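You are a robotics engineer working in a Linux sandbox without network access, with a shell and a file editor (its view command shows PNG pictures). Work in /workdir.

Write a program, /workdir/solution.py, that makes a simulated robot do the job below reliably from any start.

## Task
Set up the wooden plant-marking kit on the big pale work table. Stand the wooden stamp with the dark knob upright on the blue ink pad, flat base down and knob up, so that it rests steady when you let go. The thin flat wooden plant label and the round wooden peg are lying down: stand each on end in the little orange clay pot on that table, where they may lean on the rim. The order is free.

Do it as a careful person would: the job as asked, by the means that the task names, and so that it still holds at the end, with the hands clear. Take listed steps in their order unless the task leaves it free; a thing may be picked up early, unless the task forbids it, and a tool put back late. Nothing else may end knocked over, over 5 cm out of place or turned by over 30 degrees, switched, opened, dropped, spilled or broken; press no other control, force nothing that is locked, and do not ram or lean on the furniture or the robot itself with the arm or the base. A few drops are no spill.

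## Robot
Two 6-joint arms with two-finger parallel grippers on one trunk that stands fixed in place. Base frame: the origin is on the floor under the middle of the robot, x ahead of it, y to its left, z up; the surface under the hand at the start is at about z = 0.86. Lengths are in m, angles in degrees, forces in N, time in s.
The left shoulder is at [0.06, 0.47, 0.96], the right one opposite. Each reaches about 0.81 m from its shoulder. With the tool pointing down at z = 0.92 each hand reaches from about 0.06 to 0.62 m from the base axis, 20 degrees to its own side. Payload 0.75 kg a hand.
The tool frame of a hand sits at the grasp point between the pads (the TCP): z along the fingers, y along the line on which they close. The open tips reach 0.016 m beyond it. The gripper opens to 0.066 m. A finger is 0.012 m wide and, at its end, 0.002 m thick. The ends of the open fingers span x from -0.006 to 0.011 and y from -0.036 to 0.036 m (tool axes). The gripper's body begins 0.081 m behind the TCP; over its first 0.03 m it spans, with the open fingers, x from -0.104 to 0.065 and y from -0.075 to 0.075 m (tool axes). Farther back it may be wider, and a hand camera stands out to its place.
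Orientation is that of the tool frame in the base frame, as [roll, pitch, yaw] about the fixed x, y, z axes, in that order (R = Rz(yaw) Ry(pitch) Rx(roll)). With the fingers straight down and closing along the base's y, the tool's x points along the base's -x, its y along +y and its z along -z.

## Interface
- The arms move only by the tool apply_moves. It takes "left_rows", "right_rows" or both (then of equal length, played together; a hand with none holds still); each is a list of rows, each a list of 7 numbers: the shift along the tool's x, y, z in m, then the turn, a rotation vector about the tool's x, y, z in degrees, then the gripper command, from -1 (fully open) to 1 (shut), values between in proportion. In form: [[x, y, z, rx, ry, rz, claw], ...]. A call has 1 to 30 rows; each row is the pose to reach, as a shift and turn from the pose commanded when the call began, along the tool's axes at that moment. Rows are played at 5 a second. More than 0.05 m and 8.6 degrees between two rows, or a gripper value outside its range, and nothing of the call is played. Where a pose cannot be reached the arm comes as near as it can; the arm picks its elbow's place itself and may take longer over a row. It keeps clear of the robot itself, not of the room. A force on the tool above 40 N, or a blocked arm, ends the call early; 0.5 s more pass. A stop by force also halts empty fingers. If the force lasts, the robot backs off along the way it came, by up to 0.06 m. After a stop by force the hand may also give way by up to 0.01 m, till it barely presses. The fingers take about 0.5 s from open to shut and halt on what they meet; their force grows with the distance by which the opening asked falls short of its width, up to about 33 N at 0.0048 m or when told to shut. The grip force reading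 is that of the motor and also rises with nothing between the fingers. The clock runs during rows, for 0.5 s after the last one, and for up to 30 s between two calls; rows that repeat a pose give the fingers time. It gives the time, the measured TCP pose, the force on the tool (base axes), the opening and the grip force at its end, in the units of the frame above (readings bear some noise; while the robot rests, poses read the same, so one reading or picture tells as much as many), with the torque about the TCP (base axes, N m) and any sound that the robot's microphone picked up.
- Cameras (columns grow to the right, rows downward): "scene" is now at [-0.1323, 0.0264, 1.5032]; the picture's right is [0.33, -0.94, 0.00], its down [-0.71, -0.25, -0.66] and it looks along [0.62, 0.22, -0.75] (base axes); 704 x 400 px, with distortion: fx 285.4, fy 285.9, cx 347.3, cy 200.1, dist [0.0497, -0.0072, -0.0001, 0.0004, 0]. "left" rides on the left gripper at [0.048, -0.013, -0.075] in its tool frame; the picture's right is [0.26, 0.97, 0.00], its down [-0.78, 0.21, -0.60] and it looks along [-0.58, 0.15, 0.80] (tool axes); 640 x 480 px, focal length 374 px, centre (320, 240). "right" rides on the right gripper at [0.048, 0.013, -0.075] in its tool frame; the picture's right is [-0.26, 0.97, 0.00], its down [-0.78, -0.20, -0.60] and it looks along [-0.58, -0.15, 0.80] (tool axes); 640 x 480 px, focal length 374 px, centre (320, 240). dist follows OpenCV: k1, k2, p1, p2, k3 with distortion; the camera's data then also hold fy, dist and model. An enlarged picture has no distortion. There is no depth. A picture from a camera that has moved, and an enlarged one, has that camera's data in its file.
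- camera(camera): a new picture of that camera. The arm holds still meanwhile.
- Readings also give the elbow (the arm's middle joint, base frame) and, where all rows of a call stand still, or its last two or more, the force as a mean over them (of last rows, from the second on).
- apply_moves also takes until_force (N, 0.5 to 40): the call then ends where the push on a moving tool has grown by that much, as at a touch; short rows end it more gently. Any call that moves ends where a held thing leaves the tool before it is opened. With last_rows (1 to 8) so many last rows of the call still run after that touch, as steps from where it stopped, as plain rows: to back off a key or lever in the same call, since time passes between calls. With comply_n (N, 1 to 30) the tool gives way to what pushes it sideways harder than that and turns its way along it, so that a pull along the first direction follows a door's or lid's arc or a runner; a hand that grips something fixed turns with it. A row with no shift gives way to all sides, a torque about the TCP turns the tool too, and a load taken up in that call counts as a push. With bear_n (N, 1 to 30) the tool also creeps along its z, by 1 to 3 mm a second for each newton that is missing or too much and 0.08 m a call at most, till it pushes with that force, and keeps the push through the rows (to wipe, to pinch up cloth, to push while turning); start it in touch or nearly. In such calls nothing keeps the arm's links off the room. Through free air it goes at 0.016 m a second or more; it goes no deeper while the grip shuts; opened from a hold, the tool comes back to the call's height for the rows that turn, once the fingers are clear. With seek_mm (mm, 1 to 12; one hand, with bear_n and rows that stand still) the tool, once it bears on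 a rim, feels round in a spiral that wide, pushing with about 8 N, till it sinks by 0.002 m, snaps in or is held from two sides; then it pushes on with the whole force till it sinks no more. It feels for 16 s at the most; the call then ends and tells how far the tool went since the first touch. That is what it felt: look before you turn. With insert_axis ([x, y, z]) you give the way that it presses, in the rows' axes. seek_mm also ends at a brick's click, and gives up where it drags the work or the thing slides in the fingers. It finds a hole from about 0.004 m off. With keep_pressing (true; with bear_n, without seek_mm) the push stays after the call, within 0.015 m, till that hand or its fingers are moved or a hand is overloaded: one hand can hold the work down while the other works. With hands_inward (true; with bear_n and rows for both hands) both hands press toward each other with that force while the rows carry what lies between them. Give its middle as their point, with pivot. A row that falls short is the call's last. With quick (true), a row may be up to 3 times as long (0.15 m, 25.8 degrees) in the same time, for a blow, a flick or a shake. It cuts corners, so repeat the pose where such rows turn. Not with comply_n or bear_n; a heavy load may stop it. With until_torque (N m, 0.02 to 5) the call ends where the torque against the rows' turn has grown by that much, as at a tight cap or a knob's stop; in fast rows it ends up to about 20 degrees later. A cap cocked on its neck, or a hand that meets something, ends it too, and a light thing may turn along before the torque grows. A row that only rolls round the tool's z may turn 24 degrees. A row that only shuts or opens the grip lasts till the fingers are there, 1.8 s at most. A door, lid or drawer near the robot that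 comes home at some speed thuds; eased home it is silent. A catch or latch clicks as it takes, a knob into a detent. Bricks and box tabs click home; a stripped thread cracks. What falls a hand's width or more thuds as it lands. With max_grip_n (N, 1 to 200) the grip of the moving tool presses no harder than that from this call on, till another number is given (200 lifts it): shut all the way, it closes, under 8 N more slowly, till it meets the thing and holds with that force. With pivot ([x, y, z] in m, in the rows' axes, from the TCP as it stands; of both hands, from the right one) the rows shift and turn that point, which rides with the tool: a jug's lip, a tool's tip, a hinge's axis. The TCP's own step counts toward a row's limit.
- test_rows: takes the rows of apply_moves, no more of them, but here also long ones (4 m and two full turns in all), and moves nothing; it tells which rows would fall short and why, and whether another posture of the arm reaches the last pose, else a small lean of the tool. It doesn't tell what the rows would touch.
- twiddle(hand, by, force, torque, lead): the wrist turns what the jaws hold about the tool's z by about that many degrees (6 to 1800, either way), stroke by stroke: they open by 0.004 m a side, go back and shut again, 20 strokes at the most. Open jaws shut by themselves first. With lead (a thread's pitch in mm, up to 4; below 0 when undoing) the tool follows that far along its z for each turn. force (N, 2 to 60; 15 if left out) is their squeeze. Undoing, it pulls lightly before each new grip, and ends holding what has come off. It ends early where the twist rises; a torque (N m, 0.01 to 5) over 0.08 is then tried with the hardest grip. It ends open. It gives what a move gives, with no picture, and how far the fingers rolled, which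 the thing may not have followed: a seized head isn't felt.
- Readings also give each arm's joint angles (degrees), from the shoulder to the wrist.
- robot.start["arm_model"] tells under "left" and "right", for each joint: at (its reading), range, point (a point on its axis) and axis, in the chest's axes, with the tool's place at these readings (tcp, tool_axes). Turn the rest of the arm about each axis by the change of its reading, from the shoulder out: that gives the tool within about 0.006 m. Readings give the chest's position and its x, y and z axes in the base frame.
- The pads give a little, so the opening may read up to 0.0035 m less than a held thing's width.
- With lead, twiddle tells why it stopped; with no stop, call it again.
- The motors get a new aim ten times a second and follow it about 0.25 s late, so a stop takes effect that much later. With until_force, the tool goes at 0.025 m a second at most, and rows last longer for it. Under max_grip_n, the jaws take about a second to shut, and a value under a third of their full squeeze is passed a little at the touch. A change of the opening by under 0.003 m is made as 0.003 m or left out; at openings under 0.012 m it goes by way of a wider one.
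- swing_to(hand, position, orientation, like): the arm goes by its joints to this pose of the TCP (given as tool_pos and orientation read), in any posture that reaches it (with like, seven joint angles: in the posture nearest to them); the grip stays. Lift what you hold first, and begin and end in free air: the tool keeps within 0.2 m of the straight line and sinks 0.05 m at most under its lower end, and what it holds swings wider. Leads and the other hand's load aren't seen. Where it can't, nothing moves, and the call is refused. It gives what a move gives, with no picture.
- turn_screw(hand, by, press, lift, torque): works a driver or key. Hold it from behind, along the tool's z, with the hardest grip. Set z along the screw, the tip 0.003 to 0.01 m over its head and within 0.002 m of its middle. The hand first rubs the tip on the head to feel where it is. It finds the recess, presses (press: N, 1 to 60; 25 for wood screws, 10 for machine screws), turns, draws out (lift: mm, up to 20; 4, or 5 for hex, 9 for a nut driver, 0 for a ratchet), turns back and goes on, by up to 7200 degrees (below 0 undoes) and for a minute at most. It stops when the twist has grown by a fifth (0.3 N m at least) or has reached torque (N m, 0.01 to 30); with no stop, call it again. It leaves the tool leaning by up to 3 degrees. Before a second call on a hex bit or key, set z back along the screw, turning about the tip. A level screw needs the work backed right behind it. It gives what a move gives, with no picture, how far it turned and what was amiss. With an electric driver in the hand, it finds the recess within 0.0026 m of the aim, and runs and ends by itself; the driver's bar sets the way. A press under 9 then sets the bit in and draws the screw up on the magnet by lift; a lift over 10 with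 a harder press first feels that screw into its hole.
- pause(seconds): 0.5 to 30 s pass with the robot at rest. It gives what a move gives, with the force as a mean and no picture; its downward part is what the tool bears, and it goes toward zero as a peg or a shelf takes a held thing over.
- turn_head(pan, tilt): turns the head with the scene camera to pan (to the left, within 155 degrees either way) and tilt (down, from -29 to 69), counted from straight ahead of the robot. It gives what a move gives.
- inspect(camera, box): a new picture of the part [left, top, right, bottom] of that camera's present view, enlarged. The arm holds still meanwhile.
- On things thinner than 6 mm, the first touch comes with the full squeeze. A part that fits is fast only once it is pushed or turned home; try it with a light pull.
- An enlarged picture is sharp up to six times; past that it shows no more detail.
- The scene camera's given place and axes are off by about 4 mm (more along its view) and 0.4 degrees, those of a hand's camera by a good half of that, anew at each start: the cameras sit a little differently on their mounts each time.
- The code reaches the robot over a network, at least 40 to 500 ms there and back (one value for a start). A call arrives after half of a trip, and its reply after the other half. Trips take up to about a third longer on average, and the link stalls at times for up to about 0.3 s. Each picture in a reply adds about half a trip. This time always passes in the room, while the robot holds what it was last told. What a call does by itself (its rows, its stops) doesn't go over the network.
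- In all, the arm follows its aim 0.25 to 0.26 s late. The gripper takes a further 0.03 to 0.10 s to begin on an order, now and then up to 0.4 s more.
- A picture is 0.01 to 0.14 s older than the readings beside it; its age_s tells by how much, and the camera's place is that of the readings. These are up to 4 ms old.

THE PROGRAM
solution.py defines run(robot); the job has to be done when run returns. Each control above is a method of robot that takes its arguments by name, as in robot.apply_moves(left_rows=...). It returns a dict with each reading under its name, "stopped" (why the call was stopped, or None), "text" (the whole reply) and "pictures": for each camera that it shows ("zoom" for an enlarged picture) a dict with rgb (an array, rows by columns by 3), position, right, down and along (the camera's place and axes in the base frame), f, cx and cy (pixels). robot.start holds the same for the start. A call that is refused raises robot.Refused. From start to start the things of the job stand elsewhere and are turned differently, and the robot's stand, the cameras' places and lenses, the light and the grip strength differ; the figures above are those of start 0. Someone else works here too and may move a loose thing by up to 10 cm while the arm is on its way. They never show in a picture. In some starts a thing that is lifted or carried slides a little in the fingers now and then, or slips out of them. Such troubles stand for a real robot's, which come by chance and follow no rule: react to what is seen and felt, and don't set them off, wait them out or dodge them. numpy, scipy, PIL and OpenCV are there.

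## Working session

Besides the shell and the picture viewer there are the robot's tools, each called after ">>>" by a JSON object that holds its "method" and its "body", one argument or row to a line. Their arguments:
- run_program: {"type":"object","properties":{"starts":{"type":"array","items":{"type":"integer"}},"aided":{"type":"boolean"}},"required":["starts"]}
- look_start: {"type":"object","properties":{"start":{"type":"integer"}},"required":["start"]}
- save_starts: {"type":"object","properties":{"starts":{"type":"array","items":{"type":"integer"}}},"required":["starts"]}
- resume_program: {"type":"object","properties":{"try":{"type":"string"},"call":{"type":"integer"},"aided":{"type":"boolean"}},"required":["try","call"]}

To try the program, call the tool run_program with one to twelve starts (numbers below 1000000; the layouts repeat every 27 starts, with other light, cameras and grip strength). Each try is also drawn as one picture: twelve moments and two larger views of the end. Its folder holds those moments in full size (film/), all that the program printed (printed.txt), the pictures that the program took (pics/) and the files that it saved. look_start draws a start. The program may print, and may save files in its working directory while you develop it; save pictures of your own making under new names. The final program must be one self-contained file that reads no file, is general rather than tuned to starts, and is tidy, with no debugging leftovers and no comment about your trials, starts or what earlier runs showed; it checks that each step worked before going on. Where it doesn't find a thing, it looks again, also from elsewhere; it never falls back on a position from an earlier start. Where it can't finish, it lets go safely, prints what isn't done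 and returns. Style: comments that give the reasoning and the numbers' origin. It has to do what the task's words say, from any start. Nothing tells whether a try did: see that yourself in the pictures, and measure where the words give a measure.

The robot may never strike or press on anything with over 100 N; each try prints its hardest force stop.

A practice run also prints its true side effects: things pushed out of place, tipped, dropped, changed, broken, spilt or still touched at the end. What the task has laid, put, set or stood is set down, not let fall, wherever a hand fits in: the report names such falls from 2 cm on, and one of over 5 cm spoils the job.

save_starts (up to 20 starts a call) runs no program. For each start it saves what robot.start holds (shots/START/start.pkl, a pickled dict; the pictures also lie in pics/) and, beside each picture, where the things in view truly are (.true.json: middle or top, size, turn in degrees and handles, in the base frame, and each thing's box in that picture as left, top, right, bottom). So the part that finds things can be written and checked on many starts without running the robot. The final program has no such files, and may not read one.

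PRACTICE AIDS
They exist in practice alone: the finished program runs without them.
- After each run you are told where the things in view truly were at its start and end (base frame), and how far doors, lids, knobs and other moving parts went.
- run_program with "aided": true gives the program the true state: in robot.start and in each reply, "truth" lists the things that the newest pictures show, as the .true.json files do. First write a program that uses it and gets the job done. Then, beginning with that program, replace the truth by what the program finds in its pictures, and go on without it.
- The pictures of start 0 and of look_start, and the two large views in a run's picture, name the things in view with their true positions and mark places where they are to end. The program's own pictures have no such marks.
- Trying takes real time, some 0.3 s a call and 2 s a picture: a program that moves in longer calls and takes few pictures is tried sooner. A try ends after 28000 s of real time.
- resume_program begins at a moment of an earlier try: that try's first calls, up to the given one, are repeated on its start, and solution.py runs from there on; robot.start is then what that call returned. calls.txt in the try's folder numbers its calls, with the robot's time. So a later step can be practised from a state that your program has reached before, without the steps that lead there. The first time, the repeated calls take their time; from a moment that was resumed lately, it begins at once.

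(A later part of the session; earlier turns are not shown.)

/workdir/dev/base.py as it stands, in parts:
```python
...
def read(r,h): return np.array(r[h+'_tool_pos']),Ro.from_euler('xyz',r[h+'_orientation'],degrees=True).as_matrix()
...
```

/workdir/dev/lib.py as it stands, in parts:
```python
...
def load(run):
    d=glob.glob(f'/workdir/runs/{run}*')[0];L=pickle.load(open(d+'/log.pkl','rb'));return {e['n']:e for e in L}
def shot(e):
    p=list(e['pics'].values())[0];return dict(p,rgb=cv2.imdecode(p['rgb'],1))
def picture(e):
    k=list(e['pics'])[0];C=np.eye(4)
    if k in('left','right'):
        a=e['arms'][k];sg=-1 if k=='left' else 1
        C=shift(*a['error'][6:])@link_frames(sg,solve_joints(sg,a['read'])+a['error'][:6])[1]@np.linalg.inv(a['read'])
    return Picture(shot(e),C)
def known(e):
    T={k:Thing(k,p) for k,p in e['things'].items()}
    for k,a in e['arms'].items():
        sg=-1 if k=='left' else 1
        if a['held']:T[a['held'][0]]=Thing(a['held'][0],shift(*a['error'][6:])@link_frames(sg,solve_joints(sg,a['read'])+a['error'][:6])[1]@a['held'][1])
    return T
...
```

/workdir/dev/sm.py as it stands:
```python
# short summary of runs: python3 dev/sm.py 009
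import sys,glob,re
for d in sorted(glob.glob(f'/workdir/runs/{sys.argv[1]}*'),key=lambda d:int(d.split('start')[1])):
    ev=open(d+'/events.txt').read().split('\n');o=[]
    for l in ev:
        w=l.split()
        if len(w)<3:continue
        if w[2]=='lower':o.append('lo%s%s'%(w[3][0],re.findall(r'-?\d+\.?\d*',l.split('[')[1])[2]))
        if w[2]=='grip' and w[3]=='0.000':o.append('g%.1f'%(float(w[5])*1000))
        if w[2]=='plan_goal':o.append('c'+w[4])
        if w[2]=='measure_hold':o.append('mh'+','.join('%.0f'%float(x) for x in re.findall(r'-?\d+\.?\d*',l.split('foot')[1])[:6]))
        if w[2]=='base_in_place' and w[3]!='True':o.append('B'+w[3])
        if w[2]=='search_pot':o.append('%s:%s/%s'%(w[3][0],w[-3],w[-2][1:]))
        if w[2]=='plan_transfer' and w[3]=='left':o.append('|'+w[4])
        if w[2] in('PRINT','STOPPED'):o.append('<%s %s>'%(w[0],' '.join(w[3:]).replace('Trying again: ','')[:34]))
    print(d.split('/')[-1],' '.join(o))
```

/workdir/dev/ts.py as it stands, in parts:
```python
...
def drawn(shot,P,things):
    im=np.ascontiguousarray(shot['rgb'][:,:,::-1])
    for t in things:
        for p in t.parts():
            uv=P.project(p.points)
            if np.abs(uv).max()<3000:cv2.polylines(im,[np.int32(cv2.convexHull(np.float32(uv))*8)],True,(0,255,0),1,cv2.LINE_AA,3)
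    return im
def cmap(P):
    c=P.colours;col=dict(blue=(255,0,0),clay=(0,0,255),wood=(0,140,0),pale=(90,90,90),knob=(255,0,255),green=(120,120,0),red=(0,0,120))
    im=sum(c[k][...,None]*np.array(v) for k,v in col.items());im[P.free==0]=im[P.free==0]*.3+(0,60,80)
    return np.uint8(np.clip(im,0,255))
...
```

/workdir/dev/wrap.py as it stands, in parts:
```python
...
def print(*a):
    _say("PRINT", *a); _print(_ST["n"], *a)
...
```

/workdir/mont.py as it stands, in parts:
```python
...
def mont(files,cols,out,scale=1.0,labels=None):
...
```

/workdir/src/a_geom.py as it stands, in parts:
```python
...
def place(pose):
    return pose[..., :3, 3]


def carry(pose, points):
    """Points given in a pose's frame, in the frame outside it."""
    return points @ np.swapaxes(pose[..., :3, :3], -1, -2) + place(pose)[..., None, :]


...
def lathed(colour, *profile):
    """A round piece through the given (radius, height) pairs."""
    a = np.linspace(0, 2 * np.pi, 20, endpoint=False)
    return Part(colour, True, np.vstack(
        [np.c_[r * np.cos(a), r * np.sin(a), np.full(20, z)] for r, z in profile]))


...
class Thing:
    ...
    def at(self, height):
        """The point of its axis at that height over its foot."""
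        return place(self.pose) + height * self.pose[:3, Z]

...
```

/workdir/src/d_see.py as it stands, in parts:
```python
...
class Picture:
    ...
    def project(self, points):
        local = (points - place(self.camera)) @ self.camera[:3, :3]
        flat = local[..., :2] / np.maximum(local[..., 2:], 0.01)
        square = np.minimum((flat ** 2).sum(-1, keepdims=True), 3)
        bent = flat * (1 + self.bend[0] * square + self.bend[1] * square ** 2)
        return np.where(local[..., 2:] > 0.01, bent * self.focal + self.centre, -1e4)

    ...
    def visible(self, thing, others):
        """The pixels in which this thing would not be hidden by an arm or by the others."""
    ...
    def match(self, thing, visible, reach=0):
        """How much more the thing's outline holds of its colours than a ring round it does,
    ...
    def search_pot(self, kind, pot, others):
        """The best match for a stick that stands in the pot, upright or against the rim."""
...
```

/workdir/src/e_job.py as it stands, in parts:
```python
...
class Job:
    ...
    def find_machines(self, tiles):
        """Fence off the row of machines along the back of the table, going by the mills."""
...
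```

>>> {"method": "run_program", "body": {
  "starts": [10,11,12,13,14,15,16,18],
  "aided": true
}}

```text
start 10: the program ran to its end; ended at 172 s after 127 calls; force stops 0; side effects: none; picture: runs/011_start10/film.png
truly, at the start (base frame, m): rubber stamp middle [0.301, -0.078, 0.896], turned 72.0 degrees; ink pad middle [0.414, 0.05, 0.867], turned -132.0 degrees; dolly peg middle [0.351, -0.376, 0.867], turned -171.0 degrees; seedling pot middle [0.428, -0.164, 0.894], turned 2.0 degrees; plant label middle [0.245, -0.21, 0.862], turned 170.0 degrees; grain mill crank middle [0.597, 0.407, 0.965], turned to 0.0 degrees (shut 0.0, open 360.0); citrus press ram middle [0.65, -0.35, 1.122], slid to 0.0 (shut 0.0, open 0.075); drinking glass middle [0.65, -0.35, 0.91], turned -71.0 degrees; nutcracker ram middle [0.65, -0.57, 1.05], slid to 0.0 (shut 0.0, open 0.06); citrus press lever middle [0.716, -0.386, 1.294], turned to 0.0 degrees (shut 0.0, open 110.0); enamel bowl middle [0.71, 0.275, 0.891], turned -75.0 degrees
truly, at the end (base frame, m): rubber stamp middle [0.42, 0.049, 0.911], turned 63.0 degrees; ink pad middle [0.414, 0.05, 0.867], turned -132.0 degrees; dolly peg middle [0.441, -0.151, 0.914], turned -140.0 degrees; seedling pot middle [0.428, -0.164, 0.894], turned 3.0 degrees; plant label middle [0.427, -0.188, 0.921], turned 179.0 degrees; nutcracker ram middle [0.65, -0.57, 1.05], slid to 0.0 (shut 0.0, open 0.06); grain mill crank middle [0.597, 0.407, 0.965], turned to 0.0 degrees (shut 0.0, open 360.0); citrus press ram middle [0.65, -0.35, 1.122], slid to 0.0 (shut 0.0, open 0.075)
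truly, parts that move: grain mill crank turns from 0 (shut) to 360 (open) degrees: 0 at the start, 0 to 0 on the way, 0 at the end; citrus press ram slides from 0 (shut) to 75 (open) mm: 0 at the start, 0 to 0 on the way, 0 at the end; nutcracker ram slides from 0 (shut) to 60 (open) mm: 0 at the start, 0 to 0 on the way, 0 at the end; citrus press lever turns from 0 (shut) to 110 (open) degrees: 0 at the start, 0 to 0 on the way, 0 at the end; coffee mill crank turns from 0 (shut) to 360 (open) degrees: 0 at the start, 0 to 0 on the way, 0 at the end; nutcracker lever turns from 0 (shut) to 110 (open) degrees: 0 at the start, 0 to 0 on the way, 0 at the end; passata mill crank turns from 0 (shut) to 360 (open) degrees: 0 at the start, 0 to 0 on the way, 0 at the end
127 Done: the stamp stands on the pad, the peg and the label in the pot.

start 11: the program ran to its end; ended at 226 s after 144 calls; force stops 0; side effects: none; picture: runs/011_start11/film.png
truly, at the start (base frame, m): rubber stamp middle [0.382, 0.027, 0.896], turned 114.0 degrees; ink pad middle [0.517, 0.123, 0.867], turned 167.0 degrees; dolly peg middle [0.253, -0.299, 0.867], turned 176.0 degrees; seedling pot middle [0.334, -0.199, 0.894], turned 20.0 degrees; plant label middle [0.339, -0.084, 0.862], turned -69.0 degrees; coffee mill crank middle [0.619, -0.04, 1.051], turned to 0.0 degrees (shut 0.0, open 360.0); citrus press ram middle [0.65, -0.4, 1.122], slid to 0.0 (shut 0.0, open 0.075)
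truly, at the end (base frame, m): rubber stamp middle [0.519, 0.125, 0.911], turned 151.0 degrees; ink pad middle [0.517, 0.123, 0.867], turned 167.0 degrees; dolly peg middle [0.345, -0.199, 0.909], turned 155.0 degrees; seedling pot middle [0.334, -0.199, 0.894], turned 20.0 degrees; plant label middle [0.332, -0.223, 0.92], turned -3.0 degrees; nutcracker ram middle [0.65, -0.62, 1.05], slid to 0.0 (shut 0.0, open 0.06); citrus press ram middle [0.65, -0.4, 1.122], slid to 0.0 (shut 0.0, open 0.075); grain mill crank middle [0.597, 0.357, 0.965], turned to 0.0 degrees (shut 0.0, open 360.0)
truly, parts that move: coffee mill crank turns from 0 (shut) to 360 (open) degrees: 0 at the start, 0 to 0 on the way, 0 at the end; citrus press ram slides from 0 (shut) to 75 (open) mm: 0 at the start, 0 to 0 on the way, 0 at the end; grain mill crank turns from 0 (shut) to 360 (open) degrees: 0 at the start, 0 to 0 on the way, 0 at the end; nutcracker ram slides from 0 (shut) to 60 (open) mm: 0 at the start, 0 to 0 on the way, 0 at the end; citrus press lever turns from 0 (shut) to 110 (open) degrees: 0 at the start, 0 to 0 on the way, 0 at the end; nutcracker lever turns from 0 (shut) to 110 (open) degrees: 0 at the start, 0 to 0 on the way, 0 at the end
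56 Trying again: the peg is not where it was.
144 Done: the stamp stands on the pad, the peg and the label in the pot.

start 12: the program ran to its end; ended at 199 s after 131 calls; force stops 0; side effects: none; picture: runs/011_start12/film.png
truly, at the start (base frame, m): rubber stamp middle [0.302, 0.373, 0.896], turned -96.0 degrees; ink pad middle [0.359, 0.245, 0.867], turned 13.0 degrees; dolly peg middle [0.358, -0.014, 0.867], turned 15.0 degrees; seedling pot middle [0.474, 0.092, 0.894], turned -123.0 degrees; plant label middle [0.309, 0.146, 0.862], turned -49.0 degrees; grain mill crank middle [0.647, 0.457, 0.965], turned to 0.0 degrees (shut 0.0, open 360.0); nutcracker ram middle [0.7, -0.52, 1.05], slid to 0.0 (shut 0.0, open 0.06); citrus press ram middle [0.7, -0.3, 1.122], slid to 0.0 (shut 0.0, open 0.075)
truly, at the end (base frame, m): rubber stamp middle [0.353, 0.247, 0.911], turned -153.0 degrees; ink pad middle [0.359, 0.245, 0.867], turned 13.0 degrees; dolly peg middle [0.463, 0.076, 0.914], turned 53.0 degrees; seedling pot middle [0.474, 0.092, 0.894], turned -123.0 degrees; plant label middle [0.483, 0.115, 0.921], turned -16.0 degrees
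truly, parts that move: grain mill crank turns from 0 (shut) to 360 (open) degrees: 0 at the start, 0 to 0 on the way, 0 at the end; nutcracker ram slides from 0 (shut) to 60 (open) mm: 0 at the start, 0 to 0 on the way, 0 at the end; citrus press ram slides from 0 (shut) to 75 (open) mm: 0 at the start, 0 to 0 on the way, 0 at the end; coffee mill crank turns from 0 (shut) to 360 (open) degrees: 0 at the start, 0 to 0 on the way, 0 at the end
131 Done: the stamp stands on the pad, the peg and the label in the pot.

start 13: the program ran to its end; ended at 217 s after 144 calls; force stops 0; side effects: none; picture: runs/011_start13/film.png
truly, at the start (base frame, m): rubber stamp middle [0.405, 0.103, 0.896], turned -140.0 degrees; ink pad middle [0.555, 0.071, 0.867], turned -73.0 degrees; dolly peg middle [0.412, -0.38, 0.867], turned 67.0 degrees; seedling pot middle [0.558, -0.18, 0.894], turned 178.0 degrees; plant label middle [0.248, -0.199, 0.862], turned 41.0 degrees; citrus press ram middle [0.65, -0.4, 1.122], slid to 0.0 (shut 0.0, open 0.075); drinking glass middle [0.65, -0.4, 0.91], turned -71.0 degrees; coffee mill crank middle [0.619, -0.04, 1.051], turned to 0.0 degrees (shut 0.0, open 360.0); citrus press lever middle [0.716, -0.436, 1.294], turned to 0.0 degrees (shut 0.0, open 110.0); pottery mug middle [0.696, -0.169, 0.906], turned -140.0 degrees
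truly, at the end (base frame, m): rubber stamp middle [0.554, 0.071, 0.911], turned -91.0 degrees; ink pad middle [0.555, 0.071, 0.867], turned -73.0 degrees; dolly peg middle [0.548, -0.184, 0.915], turned 101.0 degrees; seedling pot middle [0.558, -0.18, 0.894], turned 178.0 degrees; plant label middle [0.582, -0.174, 0.921], turned 107.0 degrees; nutcracker ram middle [0.65, -0.62, 1.05], slid to 0.0 (shut 0.0, open 0.06); citrus press ram middle [0.65, -0.4, 1.122], slid to 0.0 (shut 0.0, open 0.075); grain mill crank middle [0.597, 0.357, 0.965], turned to 0.0 degrees (shut 0.0, open 360.0)
truly, parts that move: citrus press ram slides from 0 (shut) to 75 (open) mm: 0 at the start, 0 to 0 on the way, 0 at the end; coffee mill crank turns from 0 (shut) to 360 (open) degrees: 0 at the start, 0 to 0 on the way, 0 at the end; citrus press lever turns from 0 (shut) to 110 (open) degrees: 0 at the start, 0 to 0 on the way, 0 at the end; grain mill crank turns from 0 (shut) to 360 (open) degrees: 0 at the start, 0 to 0 on the way, 0 at the end; nutcracker ram slides from 0 (shut) to 60 (open) mm: 0 at the start, 0 to 0 on the way, 0 at the end; nutcracker lever turns from 0 (shut) to 110 (open) degrees: 0 at the start, 0 to 0 on the way, 0 at the end
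97 Trying again: the label is not where it was.
144 Done: the stamp stands on the pad, the peg and the label in the pot.

start 14: the program ran to its end; ended at 297 s after 179 calls; force stops 0; side effects: none; picture: runs/011_start14/film.png
truly, at the start (base frame, m): rubber stamp middle [0.31, 0.077, 0.896], turned 163.0 degrees; ink pad middle [0.477, 0.168, 0.867], turned 100.0 degrees; dolly peg middle [0.574, -0.245, 0.867], turned 135.0 degrees; seedling pot middle [0.578, -0.072, 0.894], turned 107.0 degrees; plant label middle [0.306, -0.134, 0.862], turned -70.0 degrees; grain mill crank middle [0.647, 0.157, 0.965], turned to 0.0 degrees (shut 0.0, open 360.0); coffee mill crank middle [0.669, -0.24, 1.051], turned to 0.0 degrees (shut 0.0, open 360.0)
truly, at the end (base frame, m): rubber stamp middle [0.477, 0.167, 0.911], turned 116.0 degrees; ink pad middle [0.477, 0.168, 0.867], turned 100.0 degrees; dolly peg middle [0.594, -0.06, 0.916], turned 39.0 degrees; seedling pot middle [0.578, -0.072, 0.894], turned 107.0 degrees; plant label middle [0.571, -0.095, 0.919], turned -8.0 degrees
truly, parts that move: grain mill crank turns from 0 (shut) to 360 (open) degrees: 0 at the start, 0 to 0 on the way, 0 at the end; coffee mill crank turns from 0 (shut) to 360 (open) degrees: 0 at the start, 0 to 0 on the way, 0 at the end; citrus press ram slides from 0 (shut) to 75 (open) mm: 0 at the start, 0 to 0 on the way, 0 at the end; citrus press lever turns from 0 (shut) to 110 (open) degrees: 0 at the start, 0 to 0 on the way, 0 at the end
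133 Trying again: the label is not where it was.
142 Trying again: the label is not where it was.
170 Trying again: the label is not properly in the fingers.
179 Done: the stamp stands on the pad, the peg and the label in the pot.

start 15: the program ran to its end; ended at 169 s after 132 calls; force stops 0; side effects: none; picture: runs/011_start15/film.png
truly, at the start (base frame, m): rubber stamp middle [0.275, 0.407, 0.896], turned 80.0 degrees; ink pad middle [0.525, 0.296, 0.867], turned 124.0 degrees; dolly peg middle [0.37, 0.016, 0.867], turned -136.0 degrees; seedling pot middle [0.394, 0.186, 0.894], turned 83.0 degrees; plant label middle [0.286, 0.1, 0.862], turned -174.0 degrees; grain mill crank middle [0.597, 0.357, 0.965], turned to 0.0 degrees (shut 0.0, open 360.0); citrus press ram middle [0.65, -0.4, 1.122], slid to 0.0 (shut 0.0, open 0.075); nutcracker ram middle [0.65, -0.62, 1.05], slid to 0.0 (shut 0.0, open 0.06); drinking glass middle [0.65, -0.4, 0.91], turned -71.0 degrees
truly, at the end (base frame, m): rubber stamp middle [0.524, 0.297, 0.911], turned 137.0 degrees; ink pad middle [0.525, 0.296, 0.867], turned 124.0 degrees; dolly peg middle [0.387, 0.169, 0.915], turned -123.0 degrees; seedling pot middle [0.394, 0.186, 0.894], turned 83.0 degrees; plant label middle [0.405, 0.209, 0.921], turned 152.0 degrees; nutcracker ram middle [0.65, -0.62, 1.05], slid to 0.0 (shut 0.0, open 0.06); citrus press ram middle [0.65, -0.4, 1.122], slid to 0.0 (shut 0.0, open 0.075); grain mill crank middle [0.597, 0.357, 0.965], turned to 0.0 degrees (shut 0.0, open 360.0)
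truly, parts that move: grain mill crank turns from 0 (shut) to 360 (open) degrees: 0 at the start, 0 to 0 on the way, 0 at the end; citrus press ram slides from 0 (shut) to 75 (open) mm: 0 at the start, 0 to 0 on the way, 0 at the end; nutcracker ram slides from 0 (shut) to 60 (open) mm: 0 at the start, 0 to 0 on the way, 0 at the end; coffee mill crank turns from 0 (shut) to 360 (open) degrees: 0 at the start, 0 to 0 on the way, 0 at the end
132 Done: the stamp stands on the pad, the peg and the label in the pot.

start 16: the program ran to its end; ended at 182 s after 134 calls; force stops 0; side effects: none; picture: runs/011_start16/film.png
truly, at the start (base frame, m): rubber stamp middle [0.443, 0.151, 0.896], turned 88.0 degrees; ink pad middle [0.52, 0.255, 0.867], turned 56.0 degrees; dolly peg middle [0.431, -0.23, 0.867], turned -64.0 degrees; seedling pot middle [0.56, -0.071, 0.894], turned -117.0 degrees; plant label middle [0.329, 0.092, 0.862], turned 105.0 degrees; coffee mill crank middle [0.619, -0.04, 1.051], turned to 0.0 degrees (shut 0.0, open 360.0); grain mill crank middle [0.597, 0.357, 0.965], turned to 0.0 degrees (shut 0.0, open 360.0)
truly, at the end (base frame, m): rubber stamp middle [0.52, 0.256, 0.911], turned 71.0 degrees; ink pad middle [0.52, 0.255, 0.867], turned 56.0 degrees; dolly peg middle [0.571, -0.07, 0.915], turned -31.0 degrees; seedling pot middle [0.56, -0.071, 0.894], turned -117.0 degrees; plant label middle [0.537, -0.072, 0.92], turned -89.0 degrees; nutcracker ram middle [0.65, -0.62, 1.05], slid to 0.0 (shut 0.0, open 0.06); citrus press ram middle [0.65, -0.4, 1.122], slid to 0.0 (shut 0.0, open 0.075); grain mill crank middle [0.597, 0.357, 0.965], turned to 0.0 degrees (shut 0.0, open 360.0)
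truly, parts that move: coffee mill crank turns from 0 (shut) to 360 (open) degrees: 0 at the start, 0 to 3.4 on the way, 3.4 at the end; grain mill crank turns from 0 (shut) to 360 (open) degrees: 0 at the start, 0 to 0 on the way, 0 at the end; citrus press ram slides from 0 (shut) to 75 (open) mm: 0 at the start, 0 to 0 on the way, 0 at the end; nutcracker ram slides from 0 (shut) to 60 (open) mm: 0 at the start, 0 to 0 on the way, 0 at the end; nutcracker lever turns from 0 (shut) to 110 (open) degrees: 0 at the start, 0 to 0 on the way, 0 at the end; citrus press lever turns from 0 (shut) to 110 (open) degrees: 0 at the start, 0 to 0 on the way, 0 at the end
134 Done: the stamp stands on the pad, the peg and the label in the pot.

start 18: the program ran to its end; ended at 209 s after 152 calls; force stops 0; side effects: none; picture: runs/011_start18/film.png
truly, at the start (base frame, m): rubber stamp middle [0.298, 0.355, 0.896], turned -20.0 degrees; ink pad middle [0.368, 0.471, 0.867], turned -79.0 degrees; dolly peg middle [0.438, 0.045, 0.867], turned -1.0 degrees; seedling pot middle [0.485, 0.221, 0.894], turned -96.0 degrees; plant label middle [0.276, 0.202, 0.862], turned 152.0 degrees; grain mill crank middle [0.597, 0.407, 0.965], turned to 0.0 degrees (shut 0.0, open 360.0); citrus press ram middle [0.65, -0.35, 1.122], slid to 0.0 (shut 0.0, open 0.075); nutcracker ram middle [0.65, -0.57, 1.05], slid to 0.0 (shut 0.0, open 0.06); nutcracker lever middle [0.715, -0.606, 1.182], turned to 0.0 degrees (shut 0.0, open 110.0); drinking glass middle [0.65, -0.35, 0.91], turned -71.0 degrees
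truly, at the end (base frame, m): rubber stamp middle [0.365, 0.465, 0.911], turned -62.0 degrees; ink pad middle [0.368, 0.471, 0.867], turned -79.0 degrees; dolly peg middle [0.482, 0.202, 0.913], turned 66.0 degrees; seedling pot middle [0.485, 0.221, 0.894], turned -96.0 degrees; plant label middle [0.477, 0.245, 0.921], turned -164.0 degrees; nutcracker ram middle [0.65, -0.57, 1.05], slid to 0.0 (shut 0.0, open 0.06); grain mill crank middle [0.597, 0.407, 0.965], turned to 0.0 degrees (shut 0.0, open 360.0)
truly, parts that move: grain mill crank turns from 0 (shut) to 360 (open) degrees: 0 at the start, 0 to 0 on the way, 0 at the end; citrus press ram slides from 0 (shut) to 75 (open) mm: 0 at the start, 0 to 0 on the way, 0 at the end; nutcracker ram slides from 0 (shut) to 60 (open) mm: 0 at the start, 0 to 0 on the way, 0 at the end; nutcracker lever turns from 0 (shut) to 110 (open) degrees: 0 at the start, 0 to 0 on the way, 0 at the end; coffee mill crank turns from 0 (shut) to 360 (open) degrees: 0 at the start, 0 to 0 on the way, 0 at the end
96 Trying again: the label is not where it was.
152 Done: the stamp stands on the pad, the peg and the label in the pot.
```

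```bash
cd /workdir; python3 dev/sm.py 011; sed -n '/^12[0-9] /,$p' runs/011_start14/events.txt | cut -c1-170 | tail -52
```

```text
011_start10 |stamp g22.1 c0.3 mh-2,2,-2,-0,0,-0 loT-7.6 |peg loT-5.5 g10.9 c1.2 mh-5,1,11,-0,-7,0 loT-10.1 p:16/0.58 |label loT-6.7 g17.0 c2.9 mh-2,0,1,0,-0,0 loF-13.2 p:15/0.73 l:24/0.87 p:11/0.61 <127 Done: the stamp stands on the pad,>
011_start11 |stamp g22.4 c0.3 mh2,2,-2,-0,-1,0 loT-8.8 |peg <56 the peg is not where it was.> |peg loT-5.8 g10.9 c1.3 mh-1,-0,-2,0,-0,-0 loF-13.8 p:12/0.52 |label loT-7.3 g16.8 c3.3 mh2,0,0,0,-1,-0 loF-12.8 p:150/0.75 l:25/0.75 p:17/0.74 <144 Done: the stamp stands on the pad,>
011_start12 |stamp g23.3 c0.4 mh-4,-6,1,1,-6,0 c0.1 mh-5,-1,0,1,-5,0 loT-13. |peg loT-11.3 g10.8 c0.8 mh-7,3,7,-0,-7,1 c0.3 mh-0,-0,-0,0,-0,-0 loF-13.7 p:12/0.61 |label loT-14.9 g16.8 c1.8 mh2,-4,3,0,-4,-0 loF-14.9 p:159/0.77 l:21/0.88 p:168/0.65 <131 Done: the stamp stands on the pad,>
011_start13 |stamp g23.5 c0.5 mh-1,-1,1,1,1,1 loT-7.8 |peg loT-11.4 g10.8 c2.1 mh-1,5,29,-0,-14,0 c0.2 mh-11,-4,-8,0,-1,0 loT-10.7 p:179/0.57 |label <97 the label is not where it was.> p:179/0.57 |label loT-10.4 g16.8 c1.9 mh-2,-2,0,0,-1,-0 loF-13.1 p:178/0.41 l:19/0.65 p:179/0.66 <144 Done: the stamp stands on the pad,>
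011_start14 |stamp g23.5 c0.7 mh2,1,0,-1,3,-0 loT-13.8 |peg loT-4.8 g11.0 c1.3 mh-6,-3,-3,0,-2,-0 loT-2.7 p:23/0.62 |label loT-11.4 g16.9 c6.3 mh-3,-1,0,0,-1,-0 loF-12.8 p:20/0.63 |label <133 the label is not where it was.> p:20/0.63 |label <142 the label is not where it was.> p:20/0.63 |label loT-10.3 g0.0 <170 the label is not properly in the f> p:20/0.63 l:28/0.84 p:20/0.63 <179 Done: the stamp stands on the pad,>
011_start15 |stamp g22.4 c0.8 mh1,1,1,-0,2,0 loT-12.4 |peg loT-5.4 g10.9 c1.6 mh0,0,1,-0,-2,1 loT-9.3 p:11/0.64 |label loT-9.6 g16.8 c1.9 mh0,-0,-0,0,-0,-0 loT-8.5 p:18/0.66 l:25/0.86 p:11/0.65 <132 Done: the stamp stands on the pad,>
011_start16 |stamp g23.0 c0.3 mh2,-2,0,0,-2,-1 loT-11.6 |peg loT-13.9 g10.8 c1.9 mh-2,-2,1,0,-2,0 loF-11.8 p:3/0.46 |label loT-10. g16.6 c3.6 mh0,0,0,0,0,0 loF-13.2 p:24/0.48 l:31/0.75 p:2/0.51 <134 Done: the stamp stands on the pad,>
011_start18 |stamp g23.8 c0.6 mh-3,1,2,0,-2,-1 loT-16. |peg loT-10.8 g10.9 c0.8 mh2,-0,3,-0,0,0 loF-11.2 p:16/0.52 |label <96 the label is not where it was.> p:17/0.26 p:15/0.35 |label loT-12.5 g16.9 c2.1 mh0,-1,5,0,-1,-0 loF-14.2 p:25/0.83 l:22/0.78 l:24/0.75 <152 Done: the stamp stands on the pad,>
129 203.9 find label [229.6 -94.  862. ] lean 90
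130 203.9 search_pot peg [585.6 -59.2 913.8] lean 20 c0.63 s0.60
130 203.9 plan_transfer left label cost 5.2 tilt 10
130 203.9 plan_transfer right label cost 3.6 tilt 20
132 218.1 travel right [ 97.  17.  90. -36.  94.  15.] miss [ 0.3 -0.4  1.2 -1.4 -0.5  1.7] open 0.0660
133 218.1 look right label ['pad', 'pot', 'stamp'] [-2.7 -1.8  0. ] mm [-0.6  0.   0.1] deg
133 218.1 PRINT Trying again: the label is not where it was.
135 225.6 travel right [-22. -25.  95.   0. 110. -22.] miss [-0.6 -0.   0.   0.7  0.1 -1.1] open 0.0660
137 225.6 find pad [470.7 168.8 867.5] lean 0
137 225.6 find pot [572. -72. 894.] lean 0
138 225.6 find stamp [469.  167.6 911. ] lean 0
138 225.6 find None
139 225.6 find label [ 229.5 -112.   862. ] lean 90
140 225.6 search_pot peg [585.7 -59.2 913.8] lean 20 c0.63 s0.60
140 225.6 plan_transfer left label cost 5.2 tilt 10
140 225.6 plan_transfer right label cost 3.5 tilt 35
141 237.5 travel right [72.  3. 87. -5. 92. 27.] miss [-0.6 -0.4  0.1 -0.4  0.1 -0.2] open 0.0660
142 237.5 look right label ['pad', 'pot', 'stamp'] [-0.5 -1.2  1.4] mm [ 0.1 -0.1 -0. ] deg
142 237.5 PRINT Trying again: the label is not where it was.
143 243.0 travel right [-21. -25.  95.   0. 110. -21.] miss [ 0.3 -0.3 -0.   0.3  0.2  0.3] open 0.0660
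145 243.0 find pad [470.7 168.8 867.5] lean 0
145 243.0 find pot [572. -72. 894.] lean 0
146 243.0 find stamp [468.7 167.4 911. ] lean 0
146 243.0 find None
147 243.0 find label [229.6 -92.  862. ] lean 90
148 243.0 search_pot peg [585.7 -59.2 913.8] lean 20 c0.63 s0.60
148 243.0 plan_transfer left label cost 5.2 tilt 10
148 243.0 plan_transfer right label cost 3.6 tilt 20
150 256.3 travel right [ 91.   1. 101. -28.  82.  11.] miss [ 0.4  0.1 -0.3 -0.3  0.1  0.6] open 0.0660
151 256.3 look right label ['label', 'pad', 'pot', 'stamp'] [ 0.4  0.4 -0.1] mm [-0.3  0.1 -0. ] deg
152 259.4 travel right [ 71.  39.  60.  -7. 100. -19.] miss [ 1.5 -0.3  0.9 -1.7 -0.7  1.5] open 0.0660
153 261.0 grip 0.044 -> 0.0440 0.1 N
154 261.0 look right label ['label'] [ 5.5 -2.4 -7.6] mm [ 0.4 -0.8 -0. ] deg
158 266.3 settle [229.7 -39.2 895.9] miss [0.1 0.4 0.3] mm [-0.   0.1 -0.1] deg
159 266.3 look right label ['label'] [-0.6  0.9  1.7] mm [-0.   0.1 -0.3] deg
161 269.2 settle [229.7 -39.2 889.9] miss [-0.  -0.6 -0.9] mm [0.  0.2 0.1] deg
169 277.6 lower True [  0.4   1.5 -10.3] mm [ 0.3 -0.5 -0.2] deg F [3.3, 14.0, 9.8]
170 279.2 grip 0.000 -> 0.0000 23.0 N
170 279.2 PRINT Trying again: the label is not properly in the fingers.
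171 281.3 grip 0.040 -> 0.0394 0.0 N
174 290.3 travel right [-21. -25.  95.   0. 110. -21.] miss [-1.6 -0.8  0.7  1.5 -0.3 -1.2] open 0.0400
175 291.9 grip 0.066 -> 0.0660 0.0 N
177 291.9 find pad [470.7 168.8 867.5] lean 0
177 291.9 find pot [572. -72. 894.] lean 0
178 291.9 find stamp [468.8 167.4 911. ] lean 0
178 291.9 find None
178 291.9 find None
179 291.9 search_pot peg [585.6 -59.2 913.8] lean 20 c0.63 s0.60
179 291.9 search_pot label [563.6 -94.1 920. ] lean 28 c0.84 s0.46
179 291.9 search_pot peg [585.6 -59.2 913.8] lean 20 c0.63 s0.60
179 291.9 PRINT Done: the stamp stands on the pad, the peg and the label in the pot.
179 291.9 cpu 33
```

```bash
cd /workdir; cat > /tmp/a.py <<'E'
exec(open('dev/lib.py').read())
ims=[];lab=[]
L=load('011_start14')
for n in (147,151,159):
    e=L[n];P=picture(e);T=known(L[151])
    ims+= [shot(e)['rgb'][:,:,::-1].copy(),drawn(shot(e),P,T.values()),cmap(P)];lab+=[f'{n}']*3
    t=T['label'];print(n,P.match(t,P.visible(t,list(T.values())),10))
mont(ims,3,'v/a.png',0.7,lab)
E
python3 /tmp/a.py
```

```text
147 Match(contrast=np.float64(0.5189294815063477), seen=np.float64(1.0), offset=array([ 7, -2]))
151 Match(contrast=np.float64(0.44263115525245667), seen=np.float64(1.0), offset=array([ -4, -10]))
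159 Match(contrast=np.float64(0.573604017496109), seen=np.float64(0.4171249018067557), offset=array([ -4, -10]))
```

View /workdir/v/a.png

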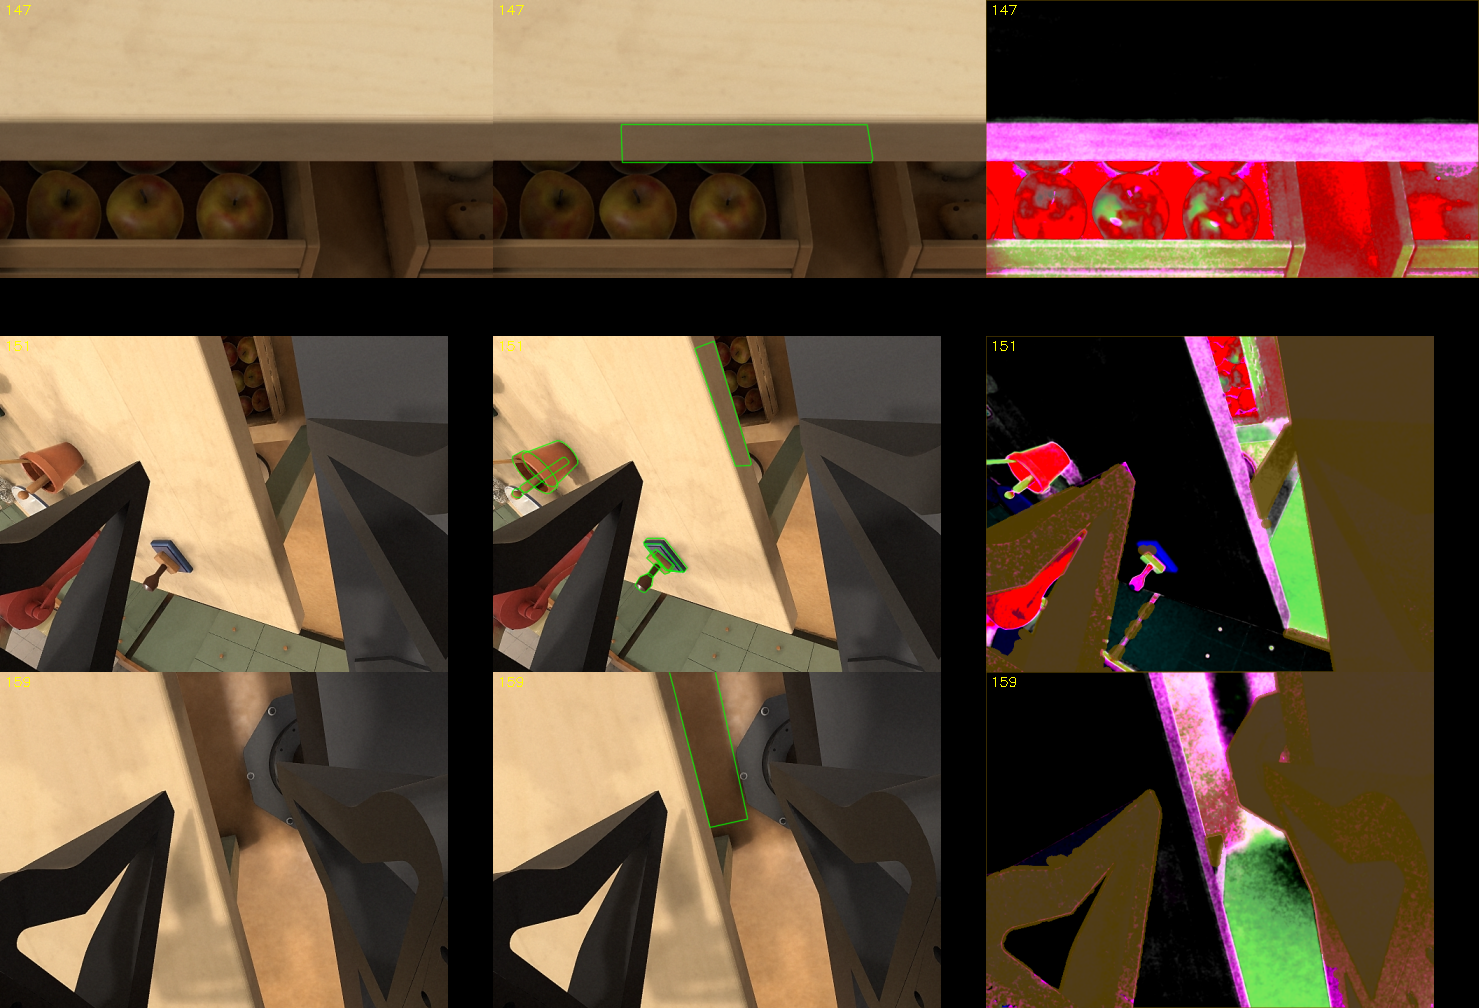

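```bash
cd /workdir; cat > /tmp/a.py <<'E'
exec(open('dev/lib.py').read())
L=load('011_start16');last=None
for n,e in L.items():
    for t in e['rep'].get('truth',[]):
        if t['name']=='coffee mill crank':
            s=str({k:v for k,v in t.items() if k in('centre','value','angle','turned','at','position')})
            if s!=last:print(n,{k:v for k,v in t.items() if k!='box'});last=s
E
python3 /tmp/a.py; grep -n "travel\|plan_\|settle" runs/011_start16/events.txt | cut -c1-150 | tail -28; cat runs/011_start16/calls.txt | awk 'NR%12==0' | head -20; ls runs/011_start16/film
```

```text
1 {'name': 'coffee mill crank', 'centre': [0.619, -0.04, 1.051], 'handles': [[0.573, -0.04, 0.965]], 'moves': 'turns', 'axis': [1.0, 0.0, 0.0], 'pivot': [0.635, -0.04, 1.06], 'now': 0.0, 'shut_open': [0.0, 360.0]}
18: 21  30.6 settle [429.8 151.4 919.4] miss [ 0.6  0.2 -0.5] mm [0.2 0.1 0.2] deg
20: 23  33.9 plan_goal cost 0.3 tilt 10
21: 24  35.5 travel left [ 30.  34.  61. -10.  88. 104.] miss [-0.1  0.1  0.2  0.6 -0.2 -0.1] open 0.0227
25: 27  36.8 settle [508.1 259.8 958. ] miss [1.1 0.2 1.2] mm [ 0.1  0.  -0.1] deg
26: 28  37.6 settle [508.1 259.8 951. ] miss [0.8 0.6 1.5] mm [ 0.  -0.1 -0.2] deg
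29: 39  51.7 travel left [-20. -24.  94.   0. 110. -20.] miss [-1.4 -0.8  0.5  0.6 -0.2 -0.8] open 0.0558
36: 43  53.1 plan_transfer left peg cost inf tilt 10
37: 43  53.1 plan_transfer right peg cost 1.7 tilt 35
38: 44  61.9 travel right [ 51. -22. 126. -27.  54. -16.] miss [-0.3 -0.6 -0.4 -0.7  0.4  0. ] open 0.0659
40: 47  69.8 travel right [14. 24. 92. 35. 76. 64.] miss [ 1.   0.6 -0.2  0.5  0.2 -0.5] open 0.0659
43: 50  72.5 settle [ 435.9 -258.4  894.5] miss [0.4 1.4 1.6] mm [ 0.3  0.4 -0.1] deg
45: 55  75.9 settle [ 435.9 -258.4  888.5] miss [1.1 0.7 2.1] mm [ 0.   0.1 -0.1] deg
48: 66  86.9 plan_goal cost 1.9 tilt 47
49: 68  93.0 travel right [ 45.  34.  57. -31.  51.  46.] miss [-0.1 -0.1 -0.3  0.5  0.  -0.1] open 0.0108
53: 71  94.2 settle [ 559.4  -71.  1036.6] miss [ 2.3 -1.3  0.2] mm [ 0.  -0.3 -0.3] deg
54: 72  96.0 settle [559.4 -71.  969.6] miss [-0.6  0.  -0.9] mm [ 0.   0.2 -0.1] deg
57: 82 111.2 travel right [-22. -25.  95.   0. 110. -22.] miss [-1.7 -1.1  1.2  0.6 -0.8 -1. ] open 0.0299
65: 87 112.6 plan_transfer left label cost 6.3 tilt 28
66: 87 112.6 plan_transfer right label cost 4.1 tilt 28
67: 89 125.3 travel right [ 88.  37.  55. -36.  86.  46.] miss [ 0.1 -0.2  0.8 -1.   0.2  0.5] open 0.0659
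69: 91 127.8 travel right [ 77.  41.  58. -26.  69.  68.] miss [ 1.5  0.5 -0.3 -1.4  0.7 -0.5] open 0.0659
72: 97 133.1 settle [270.9  77.7 897.6] miss [-0.5 -0.6 -1.6] mm [-0.1 -0.  -0.2] deg
74: 99 134.1 settle [270.9  77.7 891.6] miss [ 0.2 -0.2  1.1] mm [ 0.  -0.2  0.5] deg
77:109 143.8 plan_goal cost 3.6 tilt 70
78:111 152.7 travel right [ 53.  20.  87. -79.  39. -85.] miss [-0.1  0.  -0.5  0.8  0.2  0.3] open 0.0166
82:114 154.0 settle [ 512.1  -82.6 1061.1] miss [0.6 0.5 2.2] mm [ 0.3 -0.2 -0. ] deg
83:118 158.4 settle [512.1 -82.6 994.1] miss [0.1 0.3 0.6] mm [ 0.6  0.3 -0.3] deg
86:129 177.7 travel right [-21. -25.  94.   0. 110. -21.] miss [-2.1 -0.4  0.3  1.1  0.1 -2.2] open 0.0338
12 17.2 s inspect
24 35.5 s apply_moves
36 44.1 s apply_moves
48 71.2 s apply_moves
60 80.1 s apply_moves
72 96.0 s apply_moves
84 112.7 s inspect
96 132.3 s apply_moves
108 142.0 s apply_moves
120 160.0 s apply_moves
132 179.4 s inspect
00_0s.png
01_12s.png
02_29s.png
03_41s.png
04_62s.png
05_72s.png
06_92s.png
07_104s.png
08_129s.png
09_144s.png
10_172s.png
11_182s.png
```

```bash
cd /workdir; cat > /tmp/a.py <<'E'
exec(open('dev/lib.py').read())
L=load('011_start16');last=None
for n,e in L.items():
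    for t in e['rep'].get('truth',[]):
        if t['name']=='coffee mill crank':
            if t['now']!=last:print(n,t['now'],t['centre']);last=t['now']
# machines as the program saw them
J=Job.__new__(Job);J.fixtures=[];J.find_machines([picture(L[6]),picture(L[7])])
for s in J.fixtures[:2]:print(place(np.linalg.inv(s.inward)),s.half)
ims=[];lab=[]
for n in (70,84,85,113,132,134):
    if not L[n]['pics']:continue
    e=L[n];P=picture(e);im=drawn(shot(e),P,known(e).values())
    for s in J.fixtures[:2]:
        pts=carry(np.linalg.inv(s.inward),lathed('',(s.half[0],-s.half[2]),(s.half[0],s.half[2])).points)
        cv2.polylines(im,[np.int32(cv2.convexHull(np.float32(P.project(pts))))],True,(255,0,255),1)
    ims.append(im);lab.append(str(n))
ims+=['runs/011_start16/film/06_92s.png'];lab+=['92s']
mont(ims,3,'v/a.png',0.8,lab)
E
python3 /tmp/a.py
```

```text
1 0.0 [0.619, -0.04, 1.051]
79 3.3 [0.619, -0.04, 1.051]
80 3.4 [0.619, -0.04, 1.051]
[ 0.59 -0.02  0.96] [0.01 0.01 0.06]
[0.59 0.36 0.93] [0.01 0.01 0.06]
```

View /workdir/v/a.png

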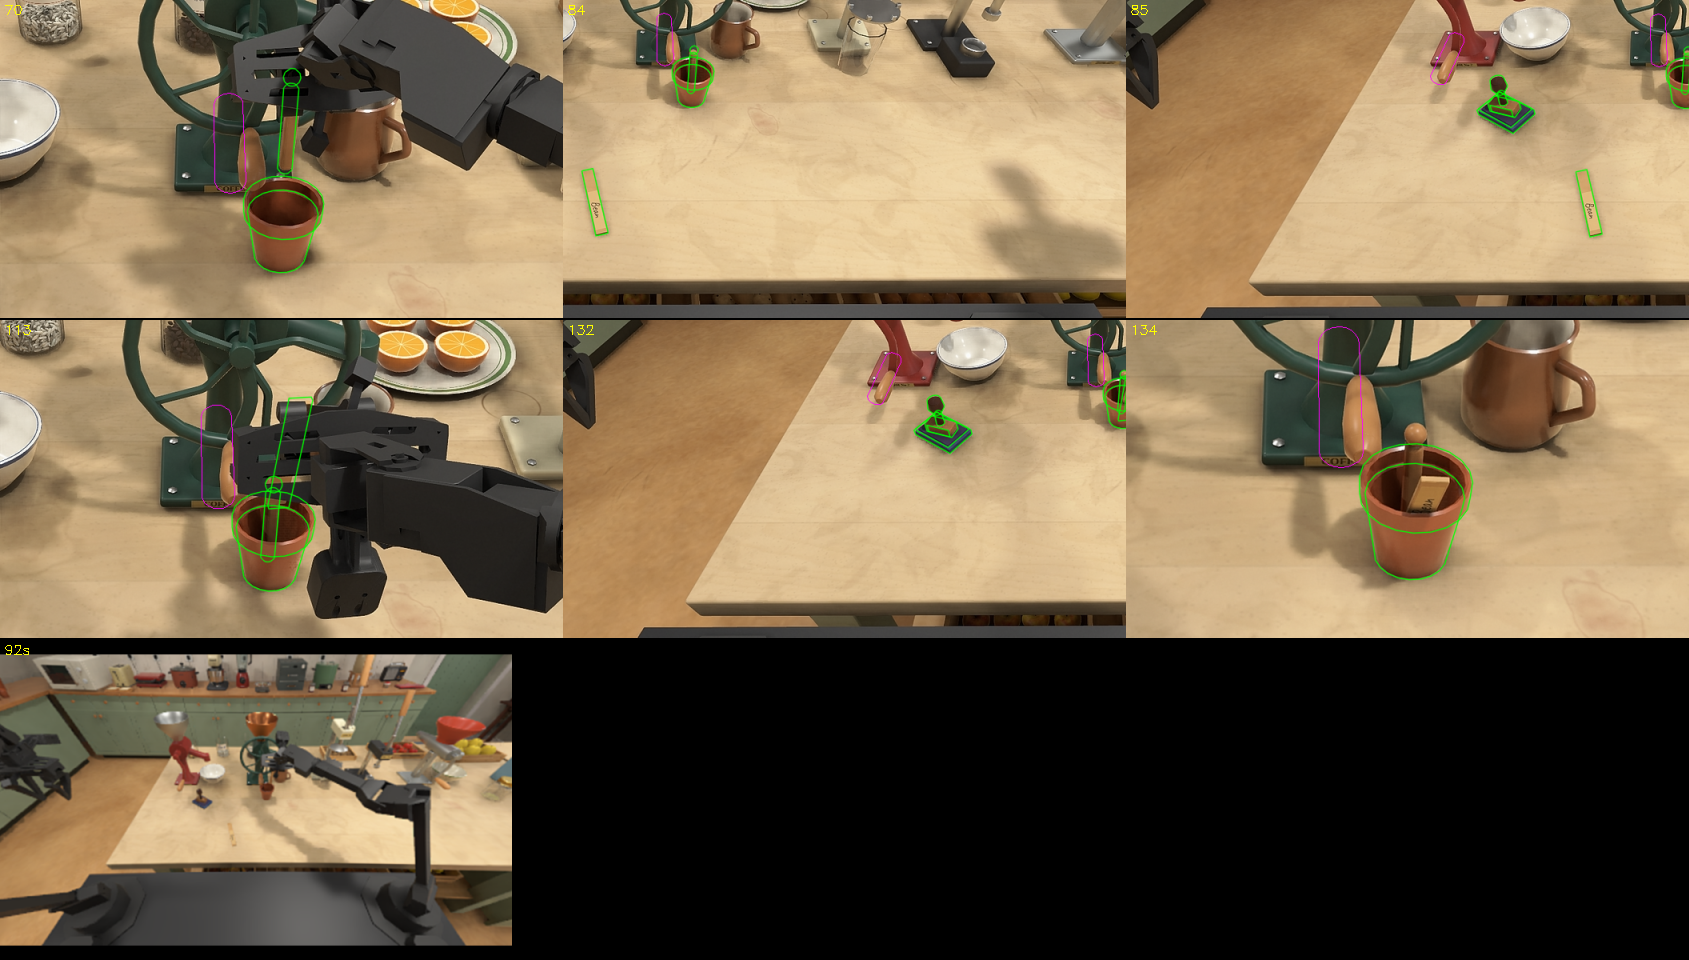

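```bash
cd /workdir; cat > /tmp/a.py <<'E'
exec(open('dev/lib.py').read())
import re
ims=[];lab=[]
for d in sorted(glob.glob('runs/009*')+glob.glob('runs/011*')):
    L=None
    seen=set()
    for l in open(d+'/events.txt'):
        w=l.split()
        if len(w)>3 and w[2]=='search_pot' and w[3]=='peg' and float(w[-2][1:])<.53 and int(w[0]) not in seen:
            n=int(w[0]);seen.add(n);L=L or load(d[5:]);e=L[n];P=picture(e);T=known(e)
            oth=[t for k,t in T.items() if k!='peg']
            t,m=P.search_pot('peg',T['pot'],oth)
            u,v=np.int32(P.project(T['pot'].at(.06)));sl=np.s_[max(v-130,0):v+100,max(u-100,0):u+100]
            ims+=[drawn(shot(e),P,[t])[sl].copy(),cmap(P)[sl].copy()];lab+=[d[5:]+' %d'%n,'%.2f'%m.contrast]
mont(ims,8,'v/a.png',1,lab)
E
python3 /tmp/a.py
```

```text
(no output)
```

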